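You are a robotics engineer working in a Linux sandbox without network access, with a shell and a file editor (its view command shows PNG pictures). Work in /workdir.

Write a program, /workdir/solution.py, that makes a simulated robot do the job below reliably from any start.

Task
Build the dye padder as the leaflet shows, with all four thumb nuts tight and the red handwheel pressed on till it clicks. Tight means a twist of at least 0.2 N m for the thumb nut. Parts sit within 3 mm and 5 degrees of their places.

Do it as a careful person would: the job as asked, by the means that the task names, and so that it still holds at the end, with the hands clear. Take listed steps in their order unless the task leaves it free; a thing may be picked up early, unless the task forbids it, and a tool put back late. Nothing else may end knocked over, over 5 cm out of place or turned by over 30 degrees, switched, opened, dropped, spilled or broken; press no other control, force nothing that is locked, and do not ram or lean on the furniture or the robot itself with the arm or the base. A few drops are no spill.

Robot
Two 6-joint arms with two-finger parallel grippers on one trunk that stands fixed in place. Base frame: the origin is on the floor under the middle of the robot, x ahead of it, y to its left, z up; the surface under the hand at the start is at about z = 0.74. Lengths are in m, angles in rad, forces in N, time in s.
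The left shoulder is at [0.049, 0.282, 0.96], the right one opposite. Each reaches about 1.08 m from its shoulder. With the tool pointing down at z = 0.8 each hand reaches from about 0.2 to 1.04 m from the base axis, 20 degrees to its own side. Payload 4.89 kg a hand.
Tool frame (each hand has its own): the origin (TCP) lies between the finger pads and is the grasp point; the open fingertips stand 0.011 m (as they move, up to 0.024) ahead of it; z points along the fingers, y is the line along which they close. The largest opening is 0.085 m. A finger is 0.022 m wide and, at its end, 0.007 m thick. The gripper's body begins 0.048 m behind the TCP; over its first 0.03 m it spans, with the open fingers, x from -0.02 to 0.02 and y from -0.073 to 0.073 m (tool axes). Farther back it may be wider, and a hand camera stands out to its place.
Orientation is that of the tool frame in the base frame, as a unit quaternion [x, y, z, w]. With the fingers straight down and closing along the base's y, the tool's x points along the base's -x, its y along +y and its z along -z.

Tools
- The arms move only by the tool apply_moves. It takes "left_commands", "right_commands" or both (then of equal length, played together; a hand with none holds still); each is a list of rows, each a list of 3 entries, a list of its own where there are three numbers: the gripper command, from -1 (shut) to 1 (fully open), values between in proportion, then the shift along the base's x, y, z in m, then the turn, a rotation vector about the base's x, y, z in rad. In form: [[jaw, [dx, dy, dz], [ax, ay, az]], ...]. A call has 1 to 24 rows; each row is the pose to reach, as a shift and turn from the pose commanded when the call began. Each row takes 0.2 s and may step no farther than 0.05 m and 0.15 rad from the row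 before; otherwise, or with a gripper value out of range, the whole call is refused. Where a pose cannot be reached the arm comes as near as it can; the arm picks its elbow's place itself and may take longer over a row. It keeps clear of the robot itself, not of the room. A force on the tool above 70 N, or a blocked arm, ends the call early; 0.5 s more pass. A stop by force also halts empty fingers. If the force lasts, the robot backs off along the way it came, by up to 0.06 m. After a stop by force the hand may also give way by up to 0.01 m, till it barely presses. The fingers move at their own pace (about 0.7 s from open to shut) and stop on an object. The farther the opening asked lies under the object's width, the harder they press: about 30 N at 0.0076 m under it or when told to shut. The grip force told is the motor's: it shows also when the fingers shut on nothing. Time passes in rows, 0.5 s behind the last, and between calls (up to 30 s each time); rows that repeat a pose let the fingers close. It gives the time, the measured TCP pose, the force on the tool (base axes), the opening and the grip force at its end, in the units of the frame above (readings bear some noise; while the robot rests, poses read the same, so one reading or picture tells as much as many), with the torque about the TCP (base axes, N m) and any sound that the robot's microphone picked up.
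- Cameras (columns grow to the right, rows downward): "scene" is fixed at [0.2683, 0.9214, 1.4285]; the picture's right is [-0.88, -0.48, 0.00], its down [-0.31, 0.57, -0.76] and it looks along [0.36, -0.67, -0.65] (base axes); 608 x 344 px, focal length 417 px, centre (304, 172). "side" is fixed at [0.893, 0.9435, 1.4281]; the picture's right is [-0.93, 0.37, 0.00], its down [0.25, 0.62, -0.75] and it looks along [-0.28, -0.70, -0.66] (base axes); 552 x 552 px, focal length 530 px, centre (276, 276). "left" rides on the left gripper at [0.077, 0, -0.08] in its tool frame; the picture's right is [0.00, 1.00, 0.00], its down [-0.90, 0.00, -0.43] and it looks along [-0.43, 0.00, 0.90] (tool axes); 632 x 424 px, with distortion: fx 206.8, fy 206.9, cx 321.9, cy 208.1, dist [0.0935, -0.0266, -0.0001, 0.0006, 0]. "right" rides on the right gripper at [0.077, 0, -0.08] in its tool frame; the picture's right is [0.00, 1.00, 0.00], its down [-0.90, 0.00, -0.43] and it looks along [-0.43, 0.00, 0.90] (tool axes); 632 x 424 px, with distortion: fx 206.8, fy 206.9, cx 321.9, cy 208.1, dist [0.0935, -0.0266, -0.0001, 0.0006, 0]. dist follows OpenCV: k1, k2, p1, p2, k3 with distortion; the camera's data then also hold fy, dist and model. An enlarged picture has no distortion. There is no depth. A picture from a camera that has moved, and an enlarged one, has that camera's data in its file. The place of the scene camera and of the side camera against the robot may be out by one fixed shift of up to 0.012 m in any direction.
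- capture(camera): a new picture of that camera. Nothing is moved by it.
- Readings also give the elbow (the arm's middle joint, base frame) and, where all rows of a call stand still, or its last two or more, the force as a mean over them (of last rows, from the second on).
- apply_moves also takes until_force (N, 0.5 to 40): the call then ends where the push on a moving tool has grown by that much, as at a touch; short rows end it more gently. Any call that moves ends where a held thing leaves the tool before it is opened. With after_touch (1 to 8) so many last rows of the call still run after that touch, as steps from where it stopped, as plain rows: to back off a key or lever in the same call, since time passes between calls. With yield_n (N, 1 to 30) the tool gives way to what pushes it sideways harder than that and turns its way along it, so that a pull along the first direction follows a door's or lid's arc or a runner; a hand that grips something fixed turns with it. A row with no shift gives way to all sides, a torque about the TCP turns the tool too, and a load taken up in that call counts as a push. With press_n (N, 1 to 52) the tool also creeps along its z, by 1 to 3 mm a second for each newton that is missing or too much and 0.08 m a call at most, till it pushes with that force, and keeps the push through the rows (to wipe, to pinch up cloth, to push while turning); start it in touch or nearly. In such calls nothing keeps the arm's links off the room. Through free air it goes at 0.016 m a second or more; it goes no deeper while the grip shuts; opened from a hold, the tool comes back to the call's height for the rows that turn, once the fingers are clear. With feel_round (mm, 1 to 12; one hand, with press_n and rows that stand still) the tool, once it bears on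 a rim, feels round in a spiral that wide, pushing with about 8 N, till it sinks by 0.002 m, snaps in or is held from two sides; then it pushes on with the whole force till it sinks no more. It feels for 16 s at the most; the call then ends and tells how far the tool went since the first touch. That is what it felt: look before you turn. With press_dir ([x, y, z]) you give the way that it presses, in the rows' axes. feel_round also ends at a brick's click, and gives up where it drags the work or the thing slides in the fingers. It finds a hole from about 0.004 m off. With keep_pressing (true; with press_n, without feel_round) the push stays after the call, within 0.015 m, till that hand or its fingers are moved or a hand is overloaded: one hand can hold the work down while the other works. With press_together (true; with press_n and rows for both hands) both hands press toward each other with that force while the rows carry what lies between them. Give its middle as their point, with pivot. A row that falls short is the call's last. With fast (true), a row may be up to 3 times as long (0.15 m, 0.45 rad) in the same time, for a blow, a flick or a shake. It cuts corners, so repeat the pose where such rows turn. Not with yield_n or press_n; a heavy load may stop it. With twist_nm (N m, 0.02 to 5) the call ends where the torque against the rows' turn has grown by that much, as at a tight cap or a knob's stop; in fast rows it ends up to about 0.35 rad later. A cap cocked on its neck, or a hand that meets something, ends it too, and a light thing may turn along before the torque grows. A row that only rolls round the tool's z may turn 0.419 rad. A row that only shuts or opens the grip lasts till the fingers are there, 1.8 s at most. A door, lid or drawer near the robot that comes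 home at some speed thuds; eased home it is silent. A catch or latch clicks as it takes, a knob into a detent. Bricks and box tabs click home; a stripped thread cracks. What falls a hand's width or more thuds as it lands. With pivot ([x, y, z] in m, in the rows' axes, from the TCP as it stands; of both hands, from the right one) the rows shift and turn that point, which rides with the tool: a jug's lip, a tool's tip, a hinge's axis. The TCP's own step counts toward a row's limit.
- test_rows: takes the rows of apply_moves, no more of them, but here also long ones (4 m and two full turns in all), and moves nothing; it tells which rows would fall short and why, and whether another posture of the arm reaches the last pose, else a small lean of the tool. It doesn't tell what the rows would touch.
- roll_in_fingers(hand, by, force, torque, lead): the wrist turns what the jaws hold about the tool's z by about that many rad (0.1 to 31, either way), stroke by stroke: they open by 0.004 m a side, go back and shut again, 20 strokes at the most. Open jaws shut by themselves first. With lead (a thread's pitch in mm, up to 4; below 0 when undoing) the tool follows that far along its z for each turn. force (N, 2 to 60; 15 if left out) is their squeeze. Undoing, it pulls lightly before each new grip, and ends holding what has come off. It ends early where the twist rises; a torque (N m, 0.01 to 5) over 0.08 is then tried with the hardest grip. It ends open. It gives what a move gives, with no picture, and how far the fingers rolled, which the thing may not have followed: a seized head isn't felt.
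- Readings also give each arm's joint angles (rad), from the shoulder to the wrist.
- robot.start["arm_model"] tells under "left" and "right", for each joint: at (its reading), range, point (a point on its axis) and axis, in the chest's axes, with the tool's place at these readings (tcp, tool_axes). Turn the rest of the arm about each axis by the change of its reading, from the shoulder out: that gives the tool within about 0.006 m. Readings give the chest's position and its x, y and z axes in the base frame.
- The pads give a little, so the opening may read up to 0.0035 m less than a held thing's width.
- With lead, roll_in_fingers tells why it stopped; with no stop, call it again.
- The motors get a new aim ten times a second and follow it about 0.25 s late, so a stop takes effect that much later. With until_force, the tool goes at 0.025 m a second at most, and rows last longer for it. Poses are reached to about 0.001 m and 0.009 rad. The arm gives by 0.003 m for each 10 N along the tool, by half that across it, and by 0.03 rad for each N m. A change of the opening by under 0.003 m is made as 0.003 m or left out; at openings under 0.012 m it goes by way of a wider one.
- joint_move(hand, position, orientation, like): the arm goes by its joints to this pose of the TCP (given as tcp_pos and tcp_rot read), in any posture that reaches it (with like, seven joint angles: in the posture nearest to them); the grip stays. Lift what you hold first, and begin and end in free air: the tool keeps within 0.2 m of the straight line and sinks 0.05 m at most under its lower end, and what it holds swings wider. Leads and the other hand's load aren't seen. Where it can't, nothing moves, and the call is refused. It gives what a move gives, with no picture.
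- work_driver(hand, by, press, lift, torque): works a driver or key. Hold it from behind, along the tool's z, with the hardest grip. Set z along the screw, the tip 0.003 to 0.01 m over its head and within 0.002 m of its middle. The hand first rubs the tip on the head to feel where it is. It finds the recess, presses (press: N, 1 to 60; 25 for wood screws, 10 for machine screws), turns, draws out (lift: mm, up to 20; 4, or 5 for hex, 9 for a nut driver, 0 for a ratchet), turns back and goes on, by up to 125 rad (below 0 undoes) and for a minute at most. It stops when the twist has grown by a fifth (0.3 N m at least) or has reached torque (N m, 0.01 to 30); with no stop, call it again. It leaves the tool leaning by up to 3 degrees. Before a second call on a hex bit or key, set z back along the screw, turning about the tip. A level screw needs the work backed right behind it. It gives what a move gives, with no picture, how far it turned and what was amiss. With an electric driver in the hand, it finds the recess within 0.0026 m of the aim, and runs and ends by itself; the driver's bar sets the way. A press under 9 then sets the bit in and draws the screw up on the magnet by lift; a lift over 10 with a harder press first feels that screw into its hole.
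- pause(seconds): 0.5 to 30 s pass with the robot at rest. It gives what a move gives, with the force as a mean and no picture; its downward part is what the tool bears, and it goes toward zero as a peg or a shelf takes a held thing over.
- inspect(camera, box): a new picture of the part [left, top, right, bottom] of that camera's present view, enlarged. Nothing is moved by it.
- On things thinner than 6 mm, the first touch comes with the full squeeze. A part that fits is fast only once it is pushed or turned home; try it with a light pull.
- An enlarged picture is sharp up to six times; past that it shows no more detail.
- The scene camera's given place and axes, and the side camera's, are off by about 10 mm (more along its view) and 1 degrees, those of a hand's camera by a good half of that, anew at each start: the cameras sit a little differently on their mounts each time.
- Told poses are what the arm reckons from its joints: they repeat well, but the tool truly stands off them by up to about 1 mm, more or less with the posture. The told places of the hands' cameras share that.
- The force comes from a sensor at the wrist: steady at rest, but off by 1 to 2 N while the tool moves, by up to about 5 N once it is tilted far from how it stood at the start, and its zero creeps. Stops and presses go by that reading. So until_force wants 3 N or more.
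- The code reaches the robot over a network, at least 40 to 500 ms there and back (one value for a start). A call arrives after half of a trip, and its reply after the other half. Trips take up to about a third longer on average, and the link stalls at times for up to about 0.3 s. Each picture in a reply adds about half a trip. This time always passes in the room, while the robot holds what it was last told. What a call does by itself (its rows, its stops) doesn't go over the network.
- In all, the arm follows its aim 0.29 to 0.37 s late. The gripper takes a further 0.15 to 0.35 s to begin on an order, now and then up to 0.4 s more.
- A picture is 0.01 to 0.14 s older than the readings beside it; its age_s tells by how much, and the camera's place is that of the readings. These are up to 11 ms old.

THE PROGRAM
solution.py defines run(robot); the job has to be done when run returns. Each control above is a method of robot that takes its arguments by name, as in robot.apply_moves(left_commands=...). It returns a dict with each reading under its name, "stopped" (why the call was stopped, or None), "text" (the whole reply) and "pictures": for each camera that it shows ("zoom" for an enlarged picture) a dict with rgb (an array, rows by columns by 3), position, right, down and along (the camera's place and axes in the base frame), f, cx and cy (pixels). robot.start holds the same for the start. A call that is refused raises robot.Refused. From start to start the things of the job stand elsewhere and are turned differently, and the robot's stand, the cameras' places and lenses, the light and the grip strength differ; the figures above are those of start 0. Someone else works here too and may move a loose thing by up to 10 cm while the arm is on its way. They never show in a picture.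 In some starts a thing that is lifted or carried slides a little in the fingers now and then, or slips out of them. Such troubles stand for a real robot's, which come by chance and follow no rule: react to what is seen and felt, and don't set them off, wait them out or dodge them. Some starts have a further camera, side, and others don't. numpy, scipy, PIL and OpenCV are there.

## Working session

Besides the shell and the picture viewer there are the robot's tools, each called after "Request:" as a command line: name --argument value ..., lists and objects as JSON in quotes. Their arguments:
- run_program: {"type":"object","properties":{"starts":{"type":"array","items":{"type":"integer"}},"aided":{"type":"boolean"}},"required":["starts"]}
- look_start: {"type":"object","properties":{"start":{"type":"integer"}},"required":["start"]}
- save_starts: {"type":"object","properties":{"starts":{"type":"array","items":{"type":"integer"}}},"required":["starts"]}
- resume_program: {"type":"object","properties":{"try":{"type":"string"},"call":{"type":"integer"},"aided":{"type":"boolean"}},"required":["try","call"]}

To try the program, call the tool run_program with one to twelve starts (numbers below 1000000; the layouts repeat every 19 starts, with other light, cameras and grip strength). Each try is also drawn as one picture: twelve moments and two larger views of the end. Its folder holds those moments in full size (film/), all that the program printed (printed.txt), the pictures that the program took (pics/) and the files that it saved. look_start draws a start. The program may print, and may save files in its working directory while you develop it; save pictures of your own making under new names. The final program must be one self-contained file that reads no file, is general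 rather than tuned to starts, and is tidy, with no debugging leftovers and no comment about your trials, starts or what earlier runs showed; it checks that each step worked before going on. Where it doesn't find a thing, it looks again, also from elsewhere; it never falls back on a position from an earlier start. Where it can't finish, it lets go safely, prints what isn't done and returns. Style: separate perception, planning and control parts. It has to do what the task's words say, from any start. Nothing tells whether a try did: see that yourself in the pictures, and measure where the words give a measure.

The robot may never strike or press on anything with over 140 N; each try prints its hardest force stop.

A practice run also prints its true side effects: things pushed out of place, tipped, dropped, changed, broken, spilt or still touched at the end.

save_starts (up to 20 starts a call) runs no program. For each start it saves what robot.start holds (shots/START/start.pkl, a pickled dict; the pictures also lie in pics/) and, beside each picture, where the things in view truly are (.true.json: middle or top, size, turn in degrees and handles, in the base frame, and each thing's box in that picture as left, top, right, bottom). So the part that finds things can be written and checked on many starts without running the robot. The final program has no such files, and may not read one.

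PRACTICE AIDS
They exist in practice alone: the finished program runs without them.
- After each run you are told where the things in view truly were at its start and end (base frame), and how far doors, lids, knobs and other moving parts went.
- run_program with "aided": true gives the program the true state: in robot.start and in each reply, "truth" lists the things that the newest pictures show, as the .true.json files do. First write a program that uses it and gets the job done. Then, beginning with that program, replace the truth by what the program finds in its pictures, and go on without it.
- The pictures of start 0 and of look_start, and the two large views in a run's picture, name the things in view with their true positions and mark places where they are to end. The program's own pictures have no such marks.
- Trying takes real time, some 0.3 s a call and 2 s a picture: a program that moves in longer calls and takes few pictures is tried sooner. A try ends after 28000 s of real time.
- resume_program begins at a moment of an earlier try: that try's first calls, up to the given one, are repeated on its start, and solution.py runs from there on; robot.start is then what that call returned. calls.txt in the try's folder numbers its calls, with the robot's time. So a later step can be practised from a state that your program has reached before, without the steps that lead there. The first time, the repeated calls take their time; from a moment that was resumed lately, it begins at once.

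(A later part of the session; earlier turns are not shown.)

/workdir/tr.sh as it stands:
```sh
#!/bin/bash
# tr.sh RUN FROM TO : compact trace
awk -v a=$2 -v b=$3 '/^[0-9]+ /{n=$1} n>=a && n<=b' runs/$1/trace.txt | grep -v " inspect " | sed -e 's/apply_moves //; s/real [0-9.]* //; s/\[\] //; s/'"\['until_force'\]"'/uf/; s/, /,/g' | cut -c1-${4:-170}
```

```bash
cd /workdir && cat src/44_drag.py src/50_hand.py exp/devtail.py exp/m1.py exp/m2.py ed.py
```

```text
# ---------------------------------------------------------------------------------------------
# Planning: drawing the base to where both hands reach it
# ---------------------------------------------------------------------------------------------

HITCH = 0.147
POST_SPOTS = np.array(POSTS) @ [MM, 1j * MM]
PLATE_RIM = BASE.shape.hull[BASE.shape.hull[:, 2] < MM][::3, :2] @ [1, 1j]


def cells_of(spots):
    return map_cells(np.stack([spots.real, spots.imag], axis=-1))


def trail(middle, turn, post, ends, steps):
    """How the base follows a post that is drawn straight to each of ends. Places and turns are complex numbers."""
    start = middle + turn * post
    ahead, path = np.full(ends.shape, turn * post / abs(post)), []
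    for step in range(1, steps + 1):
        ahead = HITCH * ahead + (ends - start) / steps
        ahead /= np.abs(ahead)
        turns = ahead * abs(post) / post
        path.append((start + (ends - start) * step / steps - turns * post, turns))


def site_cost(room, middles, turns):
    """How badly the base stands for the work; zero where all is well."""
    posts = middles[..., None] + turns[..., None] * POST_SPOTS
    reach = np.max([np.abs(posts - arm_root(side)[:2] @ [1, 1j]).max(-1) for side in (-1, 1)], axis=0)
    clear = room[cells_of(middles[..., None] + turns[..., None] * PLATE_RIM)].min(-1)
    return (10 * np.maximum(reach - 0.8, 0) + 10 * np.maximum(0.03 - clear, 0)
            + 10 * np.maximum(0.31 + 0.6 * np.maximum(np.abs(posts.imag) - 0.12, 0) - posts.real, 0).max(-1))


def pulls(room, middle, turn):
    """The pulls that keep the base clear of all else, best first: cost, post, its end, the base's place and turn."""
    grid = np.arange(-0.4, 0.41, 0.02)
    shifts = (grid[:, None] + 1j * grid).ravel()
    margin = min(0.012, room[cells_of(middle + turn * PLATE_RIM)].min() - MM)
    options = []
    for post in POST_SPOTS:
        ends = middle + turn * post + shifts[(np.abs(np.angle(shifts / (turn * post))) < 1.9) & (np.abs(shifts) > 0.03)]
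        middles, turns = trail(middle, turn, post, ends, 20).transpose(1, 0, 2)
        clear = room[cells_of(middles[..., None] + turns[..., None] * PLATE_RIM)].min((0, 2))
        costs = (site_cost(room, middles[-1], turns[-1]) + 0.2 * np.abs(ends - middle - turn * post)
                 + 3 * np.maximum(0.03 - clear, 0))
        options += [(costs[n], post, ends[n], middles[-1, n], turns[-1, n]) for n in np.flatnonzero(clear >= margin)]
    return sorted(options, key=lambda option: option[0])


def plan_pull(scene):
    """A hand's side and its tool poses for drawing the base to a better place; None if it stands well enough."""
    room, base = scene.room(scene.things(scene.base)), scene.base.pose
    middle, turn = base[:2, 3] @ [1, 1j], base[:2, 0] @ [1, 1j]
    now = site_cost(room, np.array(middle), np.array(turn))
    if now < 0.25:
        return None
    for cost, post, end, *_ in pulls(room, middle, turn)[:200]:
        if cost > now - 0.05:
            break
        steps = int(abs(end - middle - turn * post) / 0.01) + 1
        path = [(middle, turn)] + list(trail(middle, turn, post, np.array([end]), steps)[..., 0])
        ahead = np.angle(sum((end - middle - turn * post) / t for _, t in path))
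        for side, yaw in itertools.product((1, -1), (ahead - np.pi / 2, ahead + np.pi / 2)):
            grip = tool_pose((post.real, post.imag, (POST_TOP - 32) * MM), yaw)
            tools = [pose((m.real, m.imag, TABLE_Z), rot(np.angle(t) * EZ)) @ grip for m, t in path]
            if (all(scene.suits(Arm(side, tool)) for tool in tools + [drawn_back(tools[0], 0.08), drawn_back(tools[-1], 0.08)])
                    and all(min(scene.gaps(gripper(tool, 0.024), SLACK, scene.base)) >= SLACK for tool in tools[::3])):
                return side, tools
    return None


# ---------------------------------------------------------------------------------------------
# Control: one hand
# ---------------------------------------------------------------------------------------------

ROWS_PER_CALL = 24
NUT_TORQUE = 0.3


class Hand:
    """An arm with its gripper and camera. tool is where it stands; held is a thing with its pose in the tool's frame."""

    def __init__(self, robot, name):
        self.robot, self.name, self.side = robot, name, SIDES[name]
        self.lens = robot.start["pictures"][name]
        self.mount, self.white = CAMERA_MOUNT, np.ones(3)
        self.jaw, self.held, self.bias, self.heard = 1.0, None, np.zeros(3), ""
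        self.note(robot.start)
        self.tool = self.reading

    def note(self, reply):
        self.reading = pose(reply[self.name + "_tcp_pos"] + self.bias,
                            Rotation.from_quat(reply[self.name + "_tcp_rot"]).as_matrix())
        self.opening = float(np.clip(reply[self.name + "_gripper_width"], 0, FULL_OPENING))
        self.grips = self.opening > 1.5 * MM and reply[self.name + "_grasp_force"] > 0.8
        self.heard += str(reply.get("heard") or "")
        return reply

    def carried(self):
        return Thing(self.held.kind, self.tool @ self.held.pose)

    def play(self, tools, **options):
        """One call of the robot's moves. Returns why it was stopped, if it was."""
        rows = [[self.jaw, step[:3].tolist(), step[3:].tolist()] for step in (difference(self.tool, T) for T in tools)]
        stopped = self.note(self.robot.apply_moves(**{self.name + "_commands": rows}, **options))["stopped"] or ""
        start, self.tool = self.tool, self.reading
        if "as was asked" in stopped:
            way = unit((tools[-1] - start)[:3, 3])
            self.tool = shifted(start, way * ((self.reading - start)[:3, 3] @ way))
        if self.held and not self.grips:
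            name, self.held = self.held.kind.name, None
            raise Trouble(f"the {name} slipped out of the fingers")
        return stopped

    def follow(self, tools, **options):
        """Moves through tool poses. Tells whether a touch stopped the tool on the way."""
        for _ in range(len(tools) // ROWS_PER_CALL + 4):
            rows = tools[:ROWS_PER_CALL]
            stopped = self.play(rows, **options)
            off = difference(self.reading, rows[-1])
            if "left the tool" in stopped:
                tools = tools[nearest(rows, self.reading):]
                continue
            if stopped and options:
                return True
            if stopped:
                break
            if np.linalg.norm(off[:3]) > 0.012 or np.linalg.norm(off[3:]) > 0.1:
                raise OutOfReach(f"the {self.name} arm fell short")
            self.tool, tools = rows[-1], tools[ROWS_PER_CALL:]
            if not tools:
                return False
        raise Trouble(f"the {self.name} arm was held up: {stopped}")

    def feel_round(self, way, radius):
        """Bears lightly along way and feels round till what is held sinks in."""
        self.play([self.tool] * 2, press_n=8, feel_round=radius / MM, press_dir=way.tolist())

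    def move(self, *corners, step=0.045):
        tools = [self.tool]
        for corner in corners:
            tools += between(self.side, tools[-1], corner, step) + [corner]
        self.follow(tools[1:])

    def feel(self, goal, step, force=5.0):
        """Moves straight towards the goal in steps of that length. Tells whether it touched something."""
        return self.follow(between(self.side, self.tool, goal, step), until_force=force)

    def set_jaws(self, opening):
        jaw = float(np.clip(2 * opening / FULL_OPENING - 1, -1, 1))
        if jaw != self.jaw:
            self.jaw = jaw
            self.follow([self.tool])

    def close(self, opening):
        """Closes the jaws to that opening and lets them settle. Tells whether they grip something."""
        self.set_jaws(opening)
        self.follow([self.tool] * 2)
        return self.grips

    def release(self, opening):
        self.held = None
        self.set_jaws(opening)

    def screw(self, turn):
        """Turns the nut between the jaws by up to that much. Tells whether it is tight; the jaws end open."""
        reply = self.note(self.robot.roll_in_fingers(hand=self.name, by=turn, torque=NUT_TORQUE, lead=PITCH / MM))
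        self.tool, self.jaw = self.reading, 2 * self.opening / FULL_OPENING - 1
        return "torque asked" in (reply["stopped"] or "")

    def inspect(self, box):
        data = self.robot.inspect(camera=self.name, box=[int(edge) for edge in box])["pictures"]["zoom"]
        picture = Picture(data, self.mount, self.white, self.opening)
        self.bias += 0.3 * (picture.tool[:3, 3] - self.reading[:3, 3])
        self.tool = self.reading = picture.tool
        return picture

    def look(self, points, margin):
        """A picture that is enlarged to just show the points and that much around them."""
        seen = apply(inverse(self.tool @ self.mount), points)
        depth = np.maximum(seen[:, 2:], 0.03)
        flat = np.concatenate([(seen[:, :2] + way * margin) / depth for way in (-1, 1)])
        square, (first, second, *_) = np.minimum(dot(flat, flat), 2.5)[:, None], self.lens["dist"]
        pixels = flat * (1 + first * square + second * square ** 2) * self.lens["f"] + [self.lens["cx"], self.lens["cy"]]
        size = np.array(self.lens["rgb"].shape[1::-1])
        low, high = np.clip([pixels.min(0), pixels.max(0)], 0, size)
        half = size / 2 * max(((high - low) / size).max(), 1 / 6)
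        middle = np.clip((low + high) / 2, half, size - half)
        return self.inspect(np.r_[middle - half, middle + half])


# ---- development hooks ----
import pickle, time, traceback, os, sys
np.set_printoptions(precision=1, suppress=True, linewidth=200)
KINDS = {k.name: k for k in PARTS + [BASE, TRAY, PEG_TRAY, SADDLE_TRAY]}
enc = lambda t: t and (t.kind.name, t.pose.copy(), t.score)
def dec(e):
    if not e: return None
    t = Thing(KINDS[e[0]], e[1]); t.score = e[2]; return t
class Counted:
    def __init__(s, robot): s.r, s.n, s.start, s.Refused, s.last, s.t = robot, 0, robot.start, robot.Refused, robot.start, 0
    def __getattr__(s, name):
        f = getattr(s.r, name)
        def g(**k):
            s.n += 1; t0 = time.time(); s.last = r = f(**k); h = k.get('hand') or k.get('camera') or ('left' if 'left_commands' in k else 'right'); s.t = r.get('t') or s.t
            TRACE.write(f"{s.n} {name} {h} {len(k.get(h + '_commands', []))} {[x for x in k if 'commands' not in x and x not in ('box', 'camera')]} t={r.get('t')} real {time.time() - t0:.1f} F{r.get(h + '_ft_force')} M{r.get(h + '_moment')} w{r.get(h + '_gripper_width')} g{r.get(h + '_grasp_force')} p{r.get(h + '_tcp_pos')} { {k: v for k, v in r.items() if not k.startswith(('left_', 'right_', 'chest', 'left joints', 'right joints')) and k not in ('t', 'text', 'pictures', 'truth') and v and 'as was asked' not in str(v)} or ''} {'TOUCH' * ('as was asked' in (r.get('stopped') or ''))}\n"); return r
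        return g
TRACE = open('trace.txt', 'w', buffering=1); B = R = None
def state(b):
    sc = b.scene
    return dict(base=enc(sc.base), trays=[enc(t) for t in sc.trays], loose=[enc(t) for t in sc.loose], n=len(sc.filled))
def checkpoint(b, name=''):
    d = state(b); sc = b.scene
    d.update(table=sc.table, ground=sc.ground.astype(np.float32), calls=R.n, side=b.side, begun=b.begun, fastened=b.fastened, hands={s: dict({k: v for k, v in vars(h).items() if k not in ('robot', 'held', 'heard', 'lens')}, held=enc(h.held)) for s, h in b.hands.items()})
    pickle.dump(d, open(f'ck{R.n}.pkl', 'wb')); TRACE.write(f'CHECKPOINT {R.n} {name} filled {len(sc.filled)}\n')
def restore(robot, f):
    d = pickle.load(open(f, 'rb')); b = Builder.__new__(Builder); robot.n = d['calls']; sc = b.scene = Scene(); b.mishaps = (Trouble, robot.Refused, ValueError)
    sc.table = d['table']; sc.ground = d['ground']; sc.high_ground = highest_around(sc.ground, .05); sc.base = dec(d['base']); sc.trays = [dec(e) for e in d['trays']]; sc.loose = [dec(e) for e in d['loose']]; sc.filled = LEAFLET[:d['n']]
    b.hands = {}; b.side = d.get('side', -1); b.begun = d.get('begun', False); b.fastened = d.get('fastened', False); lenses = None
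    for s, v in d['hands'].items():
        h = b.hands[s] = Hand.__new__(Hand); vars(h).update(v); h.robot = robot; h.heard = ''; h.grips = v.get('grips', False); h.held = dec(v['held'])
        if 'lens' not in v: h.lens = pickle.load(open(os.path.dirname(f) + '/lens.pkl', 'rb'))[s]
    return b
_inspect = Hand.inspect
def inspect(self, box):
    p = _inspect(self, box); fr = sys._getframe(1); tags = []
    while fr: tags.append(fr.f_code.co_name); fr = fr.f_back
    d = dict(R.last['pictures']['zoom']); d['rgb'] = cv2.imencode('.png', d['rgb'])[1]
    pickle.dump(dict(d, hand=self.name, width=self.opening, tags=tags, call=R.n, mount=self.mount, white=self.white, held=enc(self.held), scene=state(B)), PICS); PICS.flush()
    return p
Hand.inspect = inspect; PICS = open('pics.pkl', 'wb')
_fit = fit
def fit(thing, pictures, *a, **k):
    r = _fit(thing, pictures, *a, **k); who = sys._getframe(1).f_code.co_name
    if who.startswith(('refit_base', 'refind')): TRACE.write(f'  {who} {r.kind.name} {r.score:.2f} seen {r.seen:.2f} moved {difference(thing.pose, r.pose) * 1000}\n')
    return r
_refit_held = refit_held
def refit_held(part, picture, screens, shifts):
    r = _refit_held(part, picture, screens, shifts); TRACE.write(f'  held {r.kind.name} {r.score:.2f} seen {r.seen:.2f} moved {difference(part.pose, r.pose) * 1000}\n'); return r
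_search_held = search_held
def search_held(part, picture, screens):
    r = _search_held(part, picture, screens); TRACE.write(f'  search {r.kind.name} {r.score:.2f} seen {r.seen:.2f} moved {difference(part.pose, r.pose) * 1000}\n'); return r
_find_seated = find_seated
def find_seated(scene, seat, way, pictures, tilt):
    part = _find_seated(scene, seat, way, pictures, tilt); place = scene.seated(seat).pose
    if not part: TRACE.write(f'SEATED {len(scene.filled)} none\n'); return part
    d, a = part.misfit(place)
    TRACE.write(f'SEATED {len(scene.filled)} {seat.kind.name} {part.score:.2f} seen {part.seen:.2f} {(inverse(scene.base.pose)[:3, :3] @ (part.position - place[:3, 3])) * 1000} {d * 1000:.1f} mm {np.degrees(a):.1f} deg\n')
    return part
def wrap_method(name, after):
    f = getattr(Builder, name)
    def g(self, *a, **k):
        r = f(self, *a, **k); after(self, r); return r
    setattr(Builder, name, g)
def surveyed(b, r):
    TRACE.write('FOUND ' + '; '.join(f'{t.kind.name} {t.score:.2f} ({t.position[0] * 1000:.0f} {t.position[1] * 1000:.0f} {t.position[2] * 1000:.0f})' for t in [b.scene.base] + b.scene.loose) + '\n'); checkpoint(b, 'surveyed')
wrap_method('survey', surveyed); wrap_method('mount', lambda b, r: checkpoint(b)); wrap_method('draw_base', lambda b, r: checkpoint(b, 'drawn'))
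wrap_method('straighten', lambda b, r: r and print(R.n, len(b.scene.filled), 'STRAIGHTENED')); wrap_method('slide', lambda b, r: TRACE.write(f'SLIDE {r}\n')); wrap_method('mend', lambda b, r: print(R.n, len(b.scene.filled), 'MENDED'))
_print = print
def print(*a):
    TRACE.write(' '.join(map(str, a)) + '\n')
    if str(a[0]).startswith('Setback'): TRACE.write(traceback.format_exc()); checkpoint(B, 'trouble'); a = (R.n, len(B.scene.filled)) + a
    _print(*a)
def run(robot):
    global B, R
    R = Counted(robot); t0 = time.time()
    B = restore(R, min(RESUME, key=lambda f: sum(np.linalg.norm(v['reading'][:3, 3] - robot.start[v['name'] + '_tcp_pos']) for v in pickle.load(open(f, 'rb'))['hands'].values()))) if RESUME else Builder(R)
    pickle.dump({s: dict(h.lens, rgb=np.zeros(h.lens['rgb'].shape[:2] + (0,))) for s, h in B.hands.items()}, open('lens.pkl', 'wb'))
    try: main(B)
    except Exception as e: print('FAILED at call', R.n, repr(e)); TRACE.write(traceback.format_exc()); checkpoint(B, 'failed')
    print('filled', len(B.scene.filled), 'calls', R.n, 'robot %.0f real %.0f' % (R.t, time.time() - t0))
def main(b):
    b.build()
def main(b):
    try:
        for seat in b.scene.empty_seats()[:N_SEATS]: b.mount(seat)
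    except b.mishaps as e:
        print('Setback', e); b.build()
N_SEATS = 2
def sub(f, a, b, n=1):
    f='/workdir/src/'+f if '/' not in f else f
    s=open(f).read(); assert s.count(a)==n,(f,a,s.count(a)); open(f,'w').write(s.replace(a,b))
def cut(f, a, b, new):
    f='/workdir/src/'+f if '/' not in f else f
    s=open(f).read(); i=s.index(a); j=s.index(b,i) if b else len(s); open(f,'w').write(s[:i]+new+s[j:])
```

```bash
cd /workdir && cat src/30_pictures.py src/35_fit.py src/38_find.py
```

```text
# ---------------------------------------------------------------------------------------------
# Perception: pictures and the hand cameras' true mounts
# ---------------------------------------------------------------------------------------------

class Picture:
    """An enlarged, undistorted picture of a hand camera."""

    def __init__(self, data, mount, white, opening):
        self.rgb, self.white = data["rgb"], white
        self.f = data["f"]
        self.lens = np.array([[self.f, 0, data["cx"] - 0.5], [0, self.f, data["cy"] - 0.5], [0, 0, 1]])
        axes = Rotation.from_matrix(np.c_[data["right"], data["down"], data["along"]]).as_matrix()
        self.tool = pose(data["position"], axes) @ inverse(CAMERA_MOUNT)
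        self.opening = opening
        self.camera = self.tool @ mount
        self.eye = self.camera[:3, 3]
        self.matrix = self.lens @ inverse(self.camera)[:3]
        self.size = self.rgb.shape[1::-1]

    def project(self, points):
        q = points @ self.matrix[:, :3].T + self.matrix[:, 3]
        return q[..., :2] / np.maximum(q[..., 2:], 1e-3)

    def covers(self, pixels, margin=0):
        return np.all((pixels >= margin) & (pixels <= np.subtract(self.size, 1 + margin)), axis=-1)

    def rays(self, pixels):
        return unit(np.c_[pixels, np.ones(len(pixels))] @ np.linalg.inv(self.matrix[:, :3]).T)

    def colour_share(self, colour):
        tones = cv2.resize(self.rgb, None, fx=0.5, fy=0.5, interpolation=cv2.INTER_AREA) / self.white.astype(np.float32)
        return cv2.resize(colour_share(tones, colour).astype(np.float32), self.size)

    def plan_view(self, image, corner, cell, shape):
        """An image of this picture, laid on the level plane through corner: rows go along x, columns along y."""
        to_pixels = self.matrix @ np.array([[0, cell, corner[0]], [cell, 0, corner[1]], [0, 0, corner[2]], [0, 0, 1]])
        return cv2.warpPerspective(image, to_pixels, shape[::-1], flags=cv2.INTER_LINEAR | cv2.WARP_INVERSE_MAP,
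                                   borderMode=cv2.BORDER_REPLICATE), \
            cv2.warpPerspective(np.ones(image.shape[:2], np.uint8), to_pixels, shape[::-1],
                                flags=cv2.INTER_NEAREST | cv2.WARP_INVERSE_MAP) > 0


def grain(image, fine, coarse):
    """The fine pattern of an image, without its shading."""
    grey = np.log(cv2.cvtColor(image, cv2.COLOR_RGB2GRAY).astype(np.float32) + 20)
    return cv2.GaussianBlur(grey, (0, 0), fine) - cv2.GaussianBlur(grey, (0, 0), coarse)


def match_patches(first, second, half=20, reach=26):
    """Places in one plan view and the places where they are found again in another."""
    (a, a_seen), (b, b_seen) = first, second
    a_seen = ndimage.minimum_filter(a_seen, 2 * half + 9, mode="constant")
    b_seen = ndimage.minimum_filter(b_seen, 2 * half + 29, mode="constant")
    wide, pairs = half + reach, []
    for i, j in itertools.product(range(wide, len(a) - wide, 24), repeat=2):
        if not (a_seen[i, j] and b_seen[i, j]):
            continue
        likeness = cv2.matchTemplate(b[i - wide:i + wide + 1, j - wide:j + wide + 1],
                                     a[i - half:i + half + 1, j - half:j + half + 1], cv2.TM_CCOEFF_NORMED)
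        _, best, _, (col, row) = cv2.minMaxLoc(likeness)
        if best < 0.45 or min(row, col) < 3 or max(row, col) > 2 * reach - 3:
            continue
        q = likeness[row - 1:row + 2, col - 1:col + 2]
        mixed = (q[2, 2] + q[0, 0] - q[0, 2] - q[2, 0]) / 4
        bend = -np.array([[q[2, 1] + q[0, 1] - 2 * best, mixed], [mixed, q[1, 2] + q[1, 0] - 2 * best]])
        weak, strong = np.linalg.eigvalsh(bend)
        if weak > 0.25 * strong:
            rest = np.linalg.solve(bend, [(q[2, 1] - q[0, 1]) / 2, (q[1, 2] - q[1, 0]) / 2])
            pairs.append([[i, j], [i + row - reach + rest[0], j + col - reach + rest[1]]])
    return np.array(pairs, float).reshape(-1, 2, 2)


def find_mount(pictures, middle):
    """The camera's place on the tool at which the table's grain falls alike in all pictures."""
    cell, count = 0.7 * MM, 760
    corner = np.r_[middle[:2] - cell * count / 2, TABLE_Z]
    views = [p.plan_view(p.rgb, corner, cell, (count, count)) for p in pictures]
    views = [(grain(image, 1, 8), seen) for image, seen in views]
    owners, rays = [], []
    for pair in itertools.combinations(range(len(pictures)), 2):
        spots = corner + np.insert(match_patches(views[pair[0]], views[pair[1]]) * cell, 2, 0, axis=2)
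        rays.append(np.stack([(spots[:, k] - pictures[n].eye) @ pictures[n].camera[:3, :3]
                              for k, n in enumerate(pair)], axis=1))
        owners += [pair] * len(spots)
    if len(owners) < 300:
        raise Trouble("a hand's camera sees too little of the table's grain")
    rays, owners = np.concatenate(rays), np.array(owners)
    told = np.array([p.camera for p in pictures])

    def gaps(x):
        cameras = (told @ pose(x[:3], rot(x[3:6])))[owners]
        ways, eyes = np.einsum("nkij,nkj->nki", cameras[..., :3, :3], rays), cameras[..., :3, 3]
        spots = eyes + ways * (TABLE_Z + x[6] - eyes[..., 2:]) / ways[..., 2:]
        return (spots[:, 0] - spots[:, 1])[:, :2]

    x, leeway = np.zeros(7), np.r_[[0.01] * 3, [0.02] * 3, 0.001]
    for scale in np.array([8, 4, 2, 1, 0.6, 0.4, 0.4]) * MM:
        weight = 1 / (1 + (gaps(x) ** 2).sum(1, keepdims=True) / scale ** 2) / (0.004)
        x = least_squares(lambda x: np.r_[(gaps(x) * weight).ravel(), x / leeway], x, x_scale=MM, max_nfev=4).x
    if np.sum(np.linalg.norm(gaps(x), axis=1) < 0.6 * MM) < 250:
        raise Trouble("the pictures of a hand's camera do not agree")
    return inverse(pictures[0].tool) @ told[0] @ pose(x[:3], rot(x[3:6]))


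# ---------------------------------------------------------------------------------------------
# Perception: fitting a shape to the edges in pictures
# ---------------------------------------------------------------------------------------------

HUES = {"yellow": (-105, -63), "orange": (-85, -25), "red": (-25, 25), "blue": (100, 160), "green": (-178, -125)}


def score_of(thing):
    return thing.score


def ramp(value, zero, one):
    return np.clip((value - zero) / (one - zero), 0, 1)


def colour_share(tones, colour):
    """How surely each tone (the table's being white) is of that colour, from 0 to 1."""
    red, green, blue = np.moveaxis(np.log(tones + 0.02), -1, 0)
    a, b = red - green, blue - green
    if colour == "black":
        return ramp(np.maximum(green, red), np.log(0.8), np.log(0.63)) * ramp(np.hypot(a, b), 0.3, 0.2)
    hue, (low, high) = np.degrees(np.arctan2(b, a)), HUES[colour]
    return ramp(np.hypot(a, b), 0.2, 0.35) * ramp(np.minimum(hue - low, high - hue), -3, 3)


def visible_outline(picture, thing, screens):
    """The thing's outline in the base frame, without what the fingers and the screening things hide."""
    points, across, border = thing.kind.shape.outline(apply(inverse(thing.pose), picture.eye))
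    points, across = apply(thing.pose, points), across @ thing.pose[:3, :3].T
    seen = np.flatnonzero(picture.covers(picture.project(points), 4))
    in_picture, starts = len(seen), points + 3 * MM * unit(picture.eye - points)
    sight = thing.position - picture.eye
    hiders = [gripper(picture.tool, picture.opening, whole=False)]
    for other in screens:
        offset = other.position - picture.eye
        if other is not thing and np.linalg.norm(offset - np.clip(offset @ sight / (sight @ sight), 0, 1) * sight) \
                < other.kind.shape.radius + thing.kind.shape.radius:
            hiders.append(other)
    for other in hiders:
        back = inverse(other.pose)
        seen = seen[~other.kind.shape.hides(apply(back, starts[seen]), apply(back, picture.eye), 0.8 * MM)]
    return points[seen], across[seen], border[seen], in_picture


def trace_edges(picture, thing, reach, screens):
    """For each outline point: the picture's edges on a short line across it, by offset and strength."""
    points, across, border, in_picture = visible_outline(picture, thing, screens)
    if len(points) < 3:
        return None
    pixel = np.linalg.norm(points - picture.eye, axis=1).mean() / picture.f
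    step = max(0.8 * pixel, reach / 7)
    along = np.cross(across, unit(points - picture.eye))
    spots = (points[:, None, None] + np.arange(-9, 10)[:, None, None] * step * across[:, None, None]
             + np.array([-1.5, 0, 1.5])[:, None] * step * along[:, None, None])
    pixels = picture.project(spots).astype(np.float32).reshape(len(points), -1, 2)
    tones = cv2.remap(picture.rgb, pixels, None, cv2.INTER_LINEAR, borderMode=cv2.BORDER_REPLICATE)
    tones = tones.reshape(len(points), -1, 3, 3).mean(2) / picture.white
    slope = np.linalg.norm(tones[:, 2:] - tones[:, :-2], axis=2) / (tones.mean((1, 2))[:, None] + 0.25)
    before, peak, after = slope[:, :-2], slope[:, 1:-1], slope[:, 2:]
    offsets = step * (np.arange(-7, 8) + np.clip((after - before) / (4 * peak - 2 * (before + after) + 1e-9), -1, 1))
    strength = (peak >= before) * (peak > after) * np.maximum(peak - 0.02, 0) / (peak + 0.08)
    if thing.kind.colour:
        share = colour_share(tones, thing.kind.colour)
        inner, outer = share[:, :-4], share[:, 4:]
        agrees = np.where(border[:, None], inner * (1 - 0.4 * outer), 0.6 * np.maximum(inner, outer))
        coloured = thing.kind.shape.is_coloured(apply(inverse(thing.pose), points))
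        strength *= 0.25 + 0.75 * np.where(coloured[:, None], agrees, 0.6)
    return points, across, offsets, strength, np.full(len(points), np.hypot(0.5 * pixel, 0.25 * MM)), [in_picture]


def fit(thing, pictures, screens=(), reaches=(6, 3, 1.5), leeway=FREE, axes=np.eye(3)):
    """The thing moved to where its outline lies on the pictures' edges, with a score from 0 to 1 for the match.

    leeway tells how far it may shift along and turn about the given axes; reaches are in mm.
    """
    found = Thing(thing.kind, thing.pose)
    prior = np.kron(np.eye(2), axes.T) / leeway[:, None]
    for reach in np.multiply(reaches, MM):
        traces = [t for t in (trace_edges(p, found, reach, screens) for p in pictures) if t]
        if not traces:
            return Thing(thing.kind, thing.pose)
        points, across, offsets, strength, blur, in_picture = (np.concatenate(column) for column in zip(*traces))
        levers = np.c_[across, np.cross(points - found.position, across)]
        drift, step, rows = difference(thing.pose, found.pose), np.zeros(6), np.arange(len(points))
        for window in np.array([0.7, 0.5, 0.35, 0.25, 0.2]) * reach:
            width = np.maximum(window, 1.2 * blur)
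            match = strength * np.exp(-0.5 * ((offsets - (levers @ step)[:, None]) / width[:, None]) ** 2)
            best = match.argmax(1)
            weight = match[rows, best] / (4 * np.hypot(blur, window / 2) ** 2)
            step = np.linalg.solve(levers.T @ (levers * weight[:, None]) + prior.T @ prior,
                                   levers.T @ (weight * offsets[rows, best]) - prior.T @ prior @ drift)
        found.pose = nudged(found.pose, step)
    miss = (offsets - (levers @ step)[:, None]) / (1.5 * blur[:, None])
    matched = (ramp(strength, 0, 0.45) * np.exp(-0.5 * miss ** 2)).max(1)
    bearings = (across @ np.transpose([level(n * np.pi / 8) for n in range(8)])) ** 2
    found.score = matched.sum() / (len(points) + 5)
    found.weakest = (matched @ bearings / (bearings.sum(0) + 1e-3)).min()
    found.seen = len(points) / in_picture.sum()
    return found


# ---------------------------------------------------------------------------------------------
# Perception: finding things on the table
# ---------------------------------------------------------------------------------------------

MAP_CORNER, MAP_CELL, MAP_SHAPE = np.array([0.15, -0.6, TABLE_Z]), 2.5 * MM, (400, 620)
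MAP_POINTS = MAP_CORNER + MAP_CELL * np.moveaxis(np.indices(MAP_SHAPE + (1,))[..., 0], 0, -1)
GOOD_SCORE, SURE_SCORE = 0.5, 0.6
LEAFLET_HEIGHT = 0.275
SEARCH_ORDER = [[TROUGH], [ORANGE_ROLLER], [BLACK_ROLLER], [DOUBLE_BLOCK], [CAP_BLOCK], [WHEEL], [BOTTOM_BLOCK],
                [BUFFER, NUT]]
LOOKALIKES = {"black": BASE, "orange": TROUGH, "yellow": ORANGE_ROLLER}


def map_cells(points):
    cells = np.rint((points[..., :2] - MAP_CORNER[:2]) / MAP_CELL).astype(int)
    return np.clip(cells[..., 0], 0, MAP_SHAPE[0] - 1), np.clip(cells[..., 1], 0, MAP_SHAPE[1] - 1)


def stereo_points(first, second):
    """Points on what two pictures show whose cameras stood side by side along y."""
    first, second = sorted((first, second), key=lambda p: p.eye[1])
    cell, shape = 1.25 * MM, (480, 760)
    corner = np.r_[first.eye[:2] - [0.15, 0.45], TABLE_Z]
    (a, a_seen), (b, b_seen) = (p.plan_view(p.rgb, corner, cell, shape) for p in (first, second))
    a, b = (np.clip(128 + 900 * grain(image, 0.7, 6), 0, 255).astype(np.uint8) for image in (a, b))
    matcher = cv2.StereoSGBM_create(-64, 240, 7, P1=400, P2=3200, disp12MaxDiff=1, preFilterCap=31, uniquenessRatio=12,
                                    speckleWindowSize=60, speckleRange=1, mode=cv2.STEREO_SGBM_MODE_SGBM_3WAY)
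    slip = matcher.compute(a, b) / 16
    i, j = np.nonzero((slip > -50) & a_seen)
    shared = b_seen[i, np.clip(np.rint(j - slip[i, j]).astype(int), 0, shape[1] - 1)]
    i, j = i[shared], j[shared]
    ground = corner + cell * np.c_[i, j, 0 * i]
    rise = slip[i, j] * cell / (second.eye[1] - first.eye[1] + slip[i, j] * cell)
    return ground + (first.eye - ground) * rise[:, None]


def height_map(pairs):
    """The height of each map cell that at least two pairs of pictures agree on; zero where they do not."""
    layers = np.zeros((len(pairs),) + MAP_SHAPE, np.float32)
    for layer, pair in zip(layers, pairs):
        points = stereo_points(*pair)
        np.maximum.at(layer, map_cells(points), points[:, 2])
    layers = -np.sort(-layers, axis=0)
    return np.take_along_axis(layers, np.maximum((layers > 0).sum(0) // 2, 1)[None], axis=0)[0]


def best_views(pictures, point, count=6):
    """A few of the pictures that show the point, from ways as different as can be."""
    pictures = [p for p in pictures if p.covers(p.project(point), 10)]
    sights = np.reshape([unit(p.eye - point) for p in pictures], (-1, 3))
    chosen = list(np.argsort(-sights[:, 2])[:1])
    while len(chosen) < min(count, len(pictures)):
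        chosen.append(np.argmin((sights @ sights[chosen].T).max(1) - 0.1 * sights[:, 2]))
    return [pictures[n] for n in dict.fromkeys(chosen)]


def colour_votes(pictures, shares, height):
    """For each map cell at that height: the part of the pictures showing it that have the colour there."""
    total, count = np.zeros(MAP_SHAPE, np.float32), np.zeros(MAP_SHAPE, np.float32)
    for picture, share in zip(pictures, shares):
        values, seen = picture.plan_view(share, MAP_CORNER + height * EZ, MAP_CELL, MAP_SHAPE)
        total += values * seen
        count += seen
    return total / np.maximum(count, 2)


class EdgeView:
    """The edges of one colour that a picture shows round a point, laid on the level plane through that point."""

    def __init__(self, picture, colour, middle, radius):
        self.eye, self.corner, size = picture.eye, middle - [radius, radius, 0], int(2 * radius / MM)
        blur = 0.4 * MM * picture.f / np.linalg.norm(picture.eye - middle)
        view, seen = picture.plan_view(cv2.GaussianBlur(picture.rgb, (0, 0), blur), self.corner, MM, (size, size))
        tones = (view / picture.white).astype(np.float32)
        x, y = (cv2.Sobel(np.log(tones + 0.15), -1, *order, scale=0.25) for order in ((0, 1), (1, 0)))
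        field = np.dstack([dot(x, x) - dot(y, y), 2 * dot(x, y)]) / (dot(x, x) + dot(y, y) + 0.15 ** 2)[..., None]
        near = cv2.dilate(colour_share(tones, colour).astype(np.float32), np.ones((5, 5))) if colour else 1
        field *= (seen * (0.3 + 0.7 * near))[..., None]
        self.field = cv2.GaussianBlur(field, (0, 0), 1.1).view(np.complex64)[..., 0]

    def likeness(self, thing, shifts):
        """How well the thing's outline lies on the edges after each of the level shifts."""
        points, across, _ = thing.kind.shape.outline(apply(inverse(thing.pose), self.eye))
        few = slice(None, None, len(points) // 70 + 1)
        sights = apply(thing.pose, points[few]) - self.eye
        along = np.cross(across[few] @ thing.pose[:3, :3].T, sights)
        along -= sights * along[:, 2:] / sights[:, 2:]
        scale = (self.corner[2] - self.eye[2]) / sights[:, 2:]
        cells = np.rint(((self.eye - self.corner)[:2] + scale * (sights[:, :2] + shifts[:, None])) / MM).astype(int)
        cells = np.clip(cells, 0, len(self.field) - 1)
        return -(self.field[cells[..., 0], cells[..., 1]] @ np.exp(-2j * heading(along.T))).real / len(sights)


def hunt(kind, spots, pictures, screens):
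    """Things of a kind that may lie with their middle over one of the spots, in any of the ways that they can."""
    middle = np.r_[spots.mean(0), TABLE_Z + 0.02]
    pictures, shifts = best_views(pictures, middle), spots - middle[:2]
    views = [EdgeView(p, kind.colour, middle, np.abs(shifts).max() + kind.shape.radius + 0.05) for p in pictures[:4]]
    floors = {floor_at(spot, screens)[2] for spot in spots[::len(spots) // 12 + 1]}
    options = []
    for rest in kind.rests:
        turns = 1 if kind.is_round and abs(rest[2, 2]) > 0.99 else max(24, 2 * int(kind.shape.radius / MM))
        ways = []
        for floor, yaw in itertools.product(floors, np.arange(turns) * 2 * np.pi / turns):
            axes = rot(yaw * EZ) @ rest
            place = np.r_[middle[:2] - (axes @ kind.shape.middle)[:2], floor - (kind.shape.hull @ rest[2]).min()]
            thing = Thing(kind, pose(place, axes))
            if yaw < 3.14 or len(both_ways(thing)) > 1:
                likeness = sum(view.likeness(thing, shifts) for view in views) + 0 * shifts[:, 0]
                ways.append((likeness.max(), Thing(kind, shifted(thing.pose, np.r_[shifts[likeness.argmax()], 0]))))
        options += sorted(ways, key=lambda way: -way[0])[:2]
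    enough = 0.6 * max(likeness for likeness, _ in options)
    fits = [fit(thing, pictures, screens, leeway=kind.leeway) for likeness, thing in options if likeness > enough]
    return [thing for thing in fits if thing.score > GOOD_SCORE and is_possible(thing, screens)]


def both_ways(thing):
    """The thing as it is and, unless that looks the same, turned half round the vertical."""
    turned = Thing(thing.kind, nudged(thing.pose, np.r_[0, 0, 0, np.pi * EZ]))
    return [thing] if turned.misfit(thing.pose)[1] < 0.3 else [thing, turned]


def is_possible(thing, others):
    """Whether the thing rests near the table, in full view, without reaching into it or into another thing."""
    shape = thing.kind.shape
    if not -4 * MM < thing.hull()[:, 2].min() - TABLE_Z < 30 * MM or thing.seen < 0.35 or thing.weakest < 0.3:
        return False
    return all(min(thing.gap(other, 0), other.distance(thing.middle()) - shape.half.min()) > -3.5 * MM for other in others)


def spots_round(thing, radius):
    """A grid of places on the table round the thing's middle."""
    return thing.middle()[:2] + list(itertools.product(np.arange(-radius, radius + MM, 2 * MM), repeat=2))


def explain_blob(kinds, blob, pictures, screens):
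    """The things that make up one patch of colour on the map, taken out of it one after the other."""
    found = []
    for _ in range(6):
        depth, fits = cv2.distanceTransform(blob.astype(np.uint8), cv2.DIST_L2, 5) * MAP_CELL, []
        for kind in kinds:
            narrow, middling, wide = np.sort(kind.shape.half)
            spots = MAP_POINTS[depth > 0.5 * (middling if len(kind.rests) == 1 else narrow)][:, :2]
            if len(spots) and blob.sum() * MAP_CELL ** 2 > 1.2 * narrow * wide:
                fits += hunt(kind, spots[::len(spots) // 900 + 1], pictures, screens + found)
        if not fits:
            break
        found.append(max(fits, key=score_of))
        blob = ndimage.binary_opening(blob & ~footprint(found[-1:], 4 * MM))
    return found


def find_coloured(kinds, pictures, region, screens):
    """Things of the given kinds, all of one colour, within a region of the map."""
    colour = kinds[0].colour
    shares = [p.colour_share(colour) for p in pictures]
    votes = np.max([colour_votes(pictures, shares, height * MM) for height in (12, 30)], axis=0)
    patches = ndimage.binary_fill_holes(ndimage.binary_closing((votes > 0.5) & region, iterations=2))
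    taken = footprint([t for t in screens if t.kind.colour == colour or t.kind is LOOKALIKES.get(colour)], 8 * MM)
    labels, count = ndimage.label(ndimage.binary_opening(patches & ~taken))
    found = []
    for number in range(1, count + 1):
        found += explain_blob(kinds, labels == number, pictures, screens + found)
    return found


def edge_field(pictures, height):
    """For each map cell at that height: the strength of its edge, with twice the edge's angle as its phase."""
    total, count = np.zeros(MAP_SHAPE + (2,), np.float32), np.zeros(MAP_SHAPE, np.float32)
    for picture in pictures:
        covered = np.argwhere(picture.covers(picture.project(MAP_POINTS[::8, ::8] + height * EZ))) * 8
        if len(covered) < 50:
            continue
        window = tuple(slice(low, high) for low, high in zip(covered.min(0), covered.max(0)))
        rows, columns = count[window].shape
        grey = np.log(cv2.cvtColor(picture.rgb, cv2.COLOR_RGB2GRAY).astype(np.float32) + 20)
        view, seen = picture.plan_view(grey, MAP_POINTS[window][0, 0] + [-MAP_CELL / 4, -MAP_CELL / 4, height],
                                       MAP_CELL / 2, (2 * rows, 2 * columns))
        x, y = cv2.Sobel(view, -1, 0, 1, scale=0.25), cv2.Sobel(view, -1, 1, 0, scale=0.25)
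        field = np.dstack([x * x - y * y, 2 * x * y]) / (x * x + y * y + 0.06 ** 2)[..., None]
        total[window] += cv2.resize(field, (columns, rows), interpolation=cv2.INTER_AREA) * seen[::2, ::2, None]
        count[window] += seen[::2, ::2]
    return cv2.GaussianBlur(total / np.maximum(count, 2)[..., None], (0, 0), 0.7).view(np.complex64)[..., 0]


def floor_at(spot, things):
    """The point over a spot of the table on which something would lie there."""
    column = np.r_[spot[:2], TABLE_Z] + np.arange(20)[:, None] * MM * EZ
    solid = [n for thing in things for n in np.flatnonzero(thing.distance(column) < 0.5 * MM)]
    return column[max(solid, default=0)]


def edge_pattern(kind):
    """Where a level thing has edges, seen from above: places, the ways across them, and their weights."""
    if kind.is_round:
        radius, _, half = kind.shape.half
        along, aside = np.meshgrid(np.arange(-half - 0.02, half + 0.02, MAP_CELL), np.arange(-5, 6) * radius / 2)
        weights = np.where((np.abs(along) < half) & (np.abs(aside) < 1.6 * radius), 1.0, -0.7)
        return np.c_[along.ravel(), aside.ravel(), 0 * along.ravel()], np.full(along.size, np.pi / 2), weights.ravel()
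    points, across, _ = kind.shape.outline(10 * EZ)
    low = np.abs(points[:, 2] - np.median(points[:, 2])) < 7 * MM
    return points[low], heading(across[low].T), np.ones(low.sum())


def edge_guesses(kind, height, pictures, region, screens, count):
    """The likeliest poses, each with its weight, of a level thing whose outline is that high over the table."""
    points, angles, weights = edge_pattern(kind)
    spectrum = fft.fft2(edge_field(pictures, height) * (region & ~known_edges(screens)))
    best, best_yaw = np.zeros(MAP_SHAPE, np.float32), np.zeros(MAP_SHAPE)
    for yaw in np.arange(0, np.pi if len(kind.alike) > 1 else 2 * np.pi, 3 * MM / kind.shape.radius):
        cells = np.rint(points @ rot(yaw * EZ).T / MAP_CELL).astype(int)
        template = np.zeros(MAP_SHAPE, np.complex64)
        np.add.at(template, (cells[:, 0], cells[:, 1]), weights * np.exp(2j * (angles + yaw)))
        likeness = fft.ifft2(spectrum * fft.fft2(template).conj()).real
        best_yaw[likeness > best] = yaw
        best = np.maximum(best, likeness)
    best *= region
    peaks = np.argwhere((best == ndimage.maximum_filter(best, 7)) & (best > 0.3 * best.max()))
    for i, j in sorted(peaks.tolist(), key=lambda cell: -best[tuple(cell)])[:count]:
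        place = floor_at(MAP_POINTS[i, j], screens) - (kind.shape.hull @ kind.rests[0][2]).min() * EZ
        yield best[i, j], Thing(kind, pose(place, rot(best_yaw[i, j] * EZ) @ kind.rests[0]))


def find_plates(kind, height, pictures, region, screens):
    """Things of a flat kind that stand on the table, best first."""
    fits = [(weight, fit(way, best_views(pictures, way.position, 8), screens, (5, 3, 2), FLAT))
            for weight, guess in edge_guesses(kind, height, pictures, region, screens, 5) for way in both_ways(guess)]
    found = []
    for _, thing in sorted(fits, key=lambda pair: -pair[0] * pair[1].score):
        if thing.score > 0.8 * GOOD_SCORE and is_possible(thing, screens + found):
            found.append(thing)
    return found


def find_bar(pictures, region, screens):
    """The dip bar, which has no colour of its own, as a list of one or none."""
    bars = [bar for _, guess in edge_guesses(BAR, 0.012, pictures, region, screens, 6)
            for bar in hunt(BAR, spots_round(guess, 0.01), pictures, screens)]
    return sorted(bars, key=lambda bar: bar.score + bar.weakest)[-1:]


def find_leaflet(heights):
    """The heights of the leaflet's board and of the room behind it; zero elsewhere."""
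    tall = heights > TABLE_Z + 0.055
    labels, count = ndimage.label(ndimage.binary_closing(tall, iterations=2))
    widths = [window[1].stop - window[1].start for window in ndimage.find_objects(labels)]
    if not count or max(widths) * MAP_CELL < 0.25:
        return np.zeros(MAP_SHAPE)
    board = tall & (labels == 1 + np.argmax(widths))
    x, y, z = *MAP_POINTS[board][:, :2].T, heights[board] - TABLE_Z
    plane = least_squares(lambda c: c[0] + c[1] * y + c[2] * z - x, [x.min(), 0, 0.5], loss="cauchy", f_scale=2 * MM)
    left, right = np.percentile(y[np.abs(plane.fun) < 3 * MM], [99.5, 0.5])
    rise = (MAP_POINTS[..., 0] - plane.x[0] - plane.x[1] * MAP_POINTS[..., 1]) / plane.x[2]
    behind = (rise > 0) & (np.abs(MAP_POINTS[..., 1] - (left + right) / 2) < (left - right) / 2 + 5 * MM)
    return behind * (TABLE_Z + np.minimum(rise, LEAFLET_HEIGHT))


def table_top(heights):
    """The map cells that the table covers."""
    low = (heights > TABLE_Z - 4 * MM) & (heights < TABLE_Z + 0.04)
    labels, _ = ndimage.label(ndimage.binary_opening(low, iterations=2))
    sizes = np.bincount(labels.ravel())
    bare = (labels > 0) & (sizes[labels] * MAP_CELL ** 2 > 0.02)
    if not bare.any():
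        raise Trouble("the table is not to be seen")
    outline = cv2.convexHull(cv2.findNonZero(bare.astype(np.uint8)))
    return ~within(cv2.fillConvexPoly(np.zeros(MAP_SHAPE, np.uint8), outline, 1) == 0, 12 * MM)


def find_parts(kinds, pictures, region, known):
    """The parts of those kinds that lie in the region, beside the known things."""
    found = []
    for group in SEARCH_ORDER:
        if kinds.intersection(group):
            found += find_coloured(group, pictures, region, known + found)
    if BAR in kinds:
        found += find_bar(pictures, region, known + found)
    return sorted(found, key=lambda thing: -thing.score)


def within(cells, margin):
    return cv2.distanceTransform((cells == 0).astype(np.uint8), cv2.DIST_L2, 5) * MAP_CELL <= margin


def footprint(things, margin=0.0):
    """The map cells under the things."""
    covered = np.zeros(MAP_SHAPE, np.uint8)
    for thing in things:
        cells = np.column_stack(map_cells(thing.hull())[::-1]).astype(np.int32)
        cv2.fillConvexPoly(covered, cv2.convexHull(cells), 1)
    return within(covered, margin)


def known_edges(things):
    """The map cells whose edges the things account for."""
    covered = footprint([thing for thing in things if thing.kind.colour and thing.kind is not TROUGH])
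    for thing in things:
        covered[map_cells(thing.hull())] = True
    return within(covered, 7 * MM)
```

```bash
cd /workdir && ls runs | tr '\n' ' '; echo; cat f.sh; grep -n "roll_in" runs/025_start194/trace.txt | cut -c1-420
```

```text
002_start0 003_start0 004_start0 005_start0 005_start2 005_start3 006_start0 006_start10 006_start2 006_start3 006_start8 006_start9 007_start0 007_start2 007_start7 008_start0 008_start1 008_start2 008_start3 008_start4 008_start5 008_start6 008_start7 008_start8 008_start9 009_start10 009_start11 009_start12 009_start13 009_start14 009_start15 009_start16 009_start17 009_start18 011_start0 012_start0 013_start0 013_start10 013_start1006 013_start2 013_start3 013_start5 014_start10 015_start10 016_start5 017_start5 018_start5 019_start5 020_start5 021_start101 021_start102 021_start103 021_start104 021_start106 021_start107 021_start109 021_start111 021_start112 021_start113 021_start96 021_start99 022_start190 022_start191 022_start192 022_start193 022_start194 022_start197 022_start200 022_start201 022_start203 022_start205 022_start206 022_start207 023_start205 024_start200 025_start194 
#!/bin/bash
./tr.sh $1 $2 $3 ${4:-130} | grep -v "^  File\|^    \|Traceback\|run_path\|CHECKP\|^$\|^During" | sed -e "s/\['press_n','feel_round','press_dir'\]/FR/; s/t=[0-9.]* //"
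183:1052 roll_in_fingers right 0 ['hand', 'by', 'torque', 'lead'] t=2432.5 real 303.6 F[-0.4, -2.4, 0.8] M[0.36, -0.04, 0.03] w0.0388 g0.0 p[0.547, 0.0121, 0.9036] {'fingers rolled': 15.708, 'strokes': 6} 
184:1053 roll_in_fingers right 0 ['hand', 'by', 'torque', 'lead'] t=2496.2 real 343.9 F[0.1, -2.3, 1.0] M[0.34, 0.02, 0.04] w0.0388 g0.1 p[0.5475, 0.0121, 0.9022] {'fingers rolled': 15.708, 'strokes': 6} 
185:1054 roll_in_fingers right 0 ['hand', 'by', 'torque', 'lead'] t=2523.7 real 174.5 F[0.1, -2.3, 1.4] M[0.34, 0.04, 0.02] w0.0 g29.4 p[0.5478, 0.0116, 0.9051] {'stopped': 'the grip shut on nothing', 'fingers rolled': 0.663, 'strokes': 1} 
186:1055 roll_in_fingers right 0 ['hand', 'by', 'torque', 'lead'] t=2526.0 real 30.6 F[0.3, -2.2, 1.4] M[0.33, 0.05, 0.02] w0.0 g29.3 p[0.5478, 0.0116, 0.9051] {'stopped': 'the jaws are shut, and hold nothing'} 
187:1056 roll_in_fingers right 0 ['hand', 'by', 'torque', 'lead'] t=2528.3 real 20.9 F[0.1, -2.5, 1.4] M[0.37, 0.03, 0.01] w0.0 g29.2 p[0.5478, 0.0116, 0.9051] {'stopped': 'the jaws are shut, and hold nothing'} 
188:1057 roll_in_fingers right 0 ['hand', 'by', 'torque', 'lead'] t=2530.7 real 28.6 F[0.2, -2.3, 1.4] M[0.35, 0.04, 0.02] w0.0 g28.4 p[0.5478, 0.0116, 0.9051] {'stopped': 'the jaws are shut, and hold nothing'} 
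```

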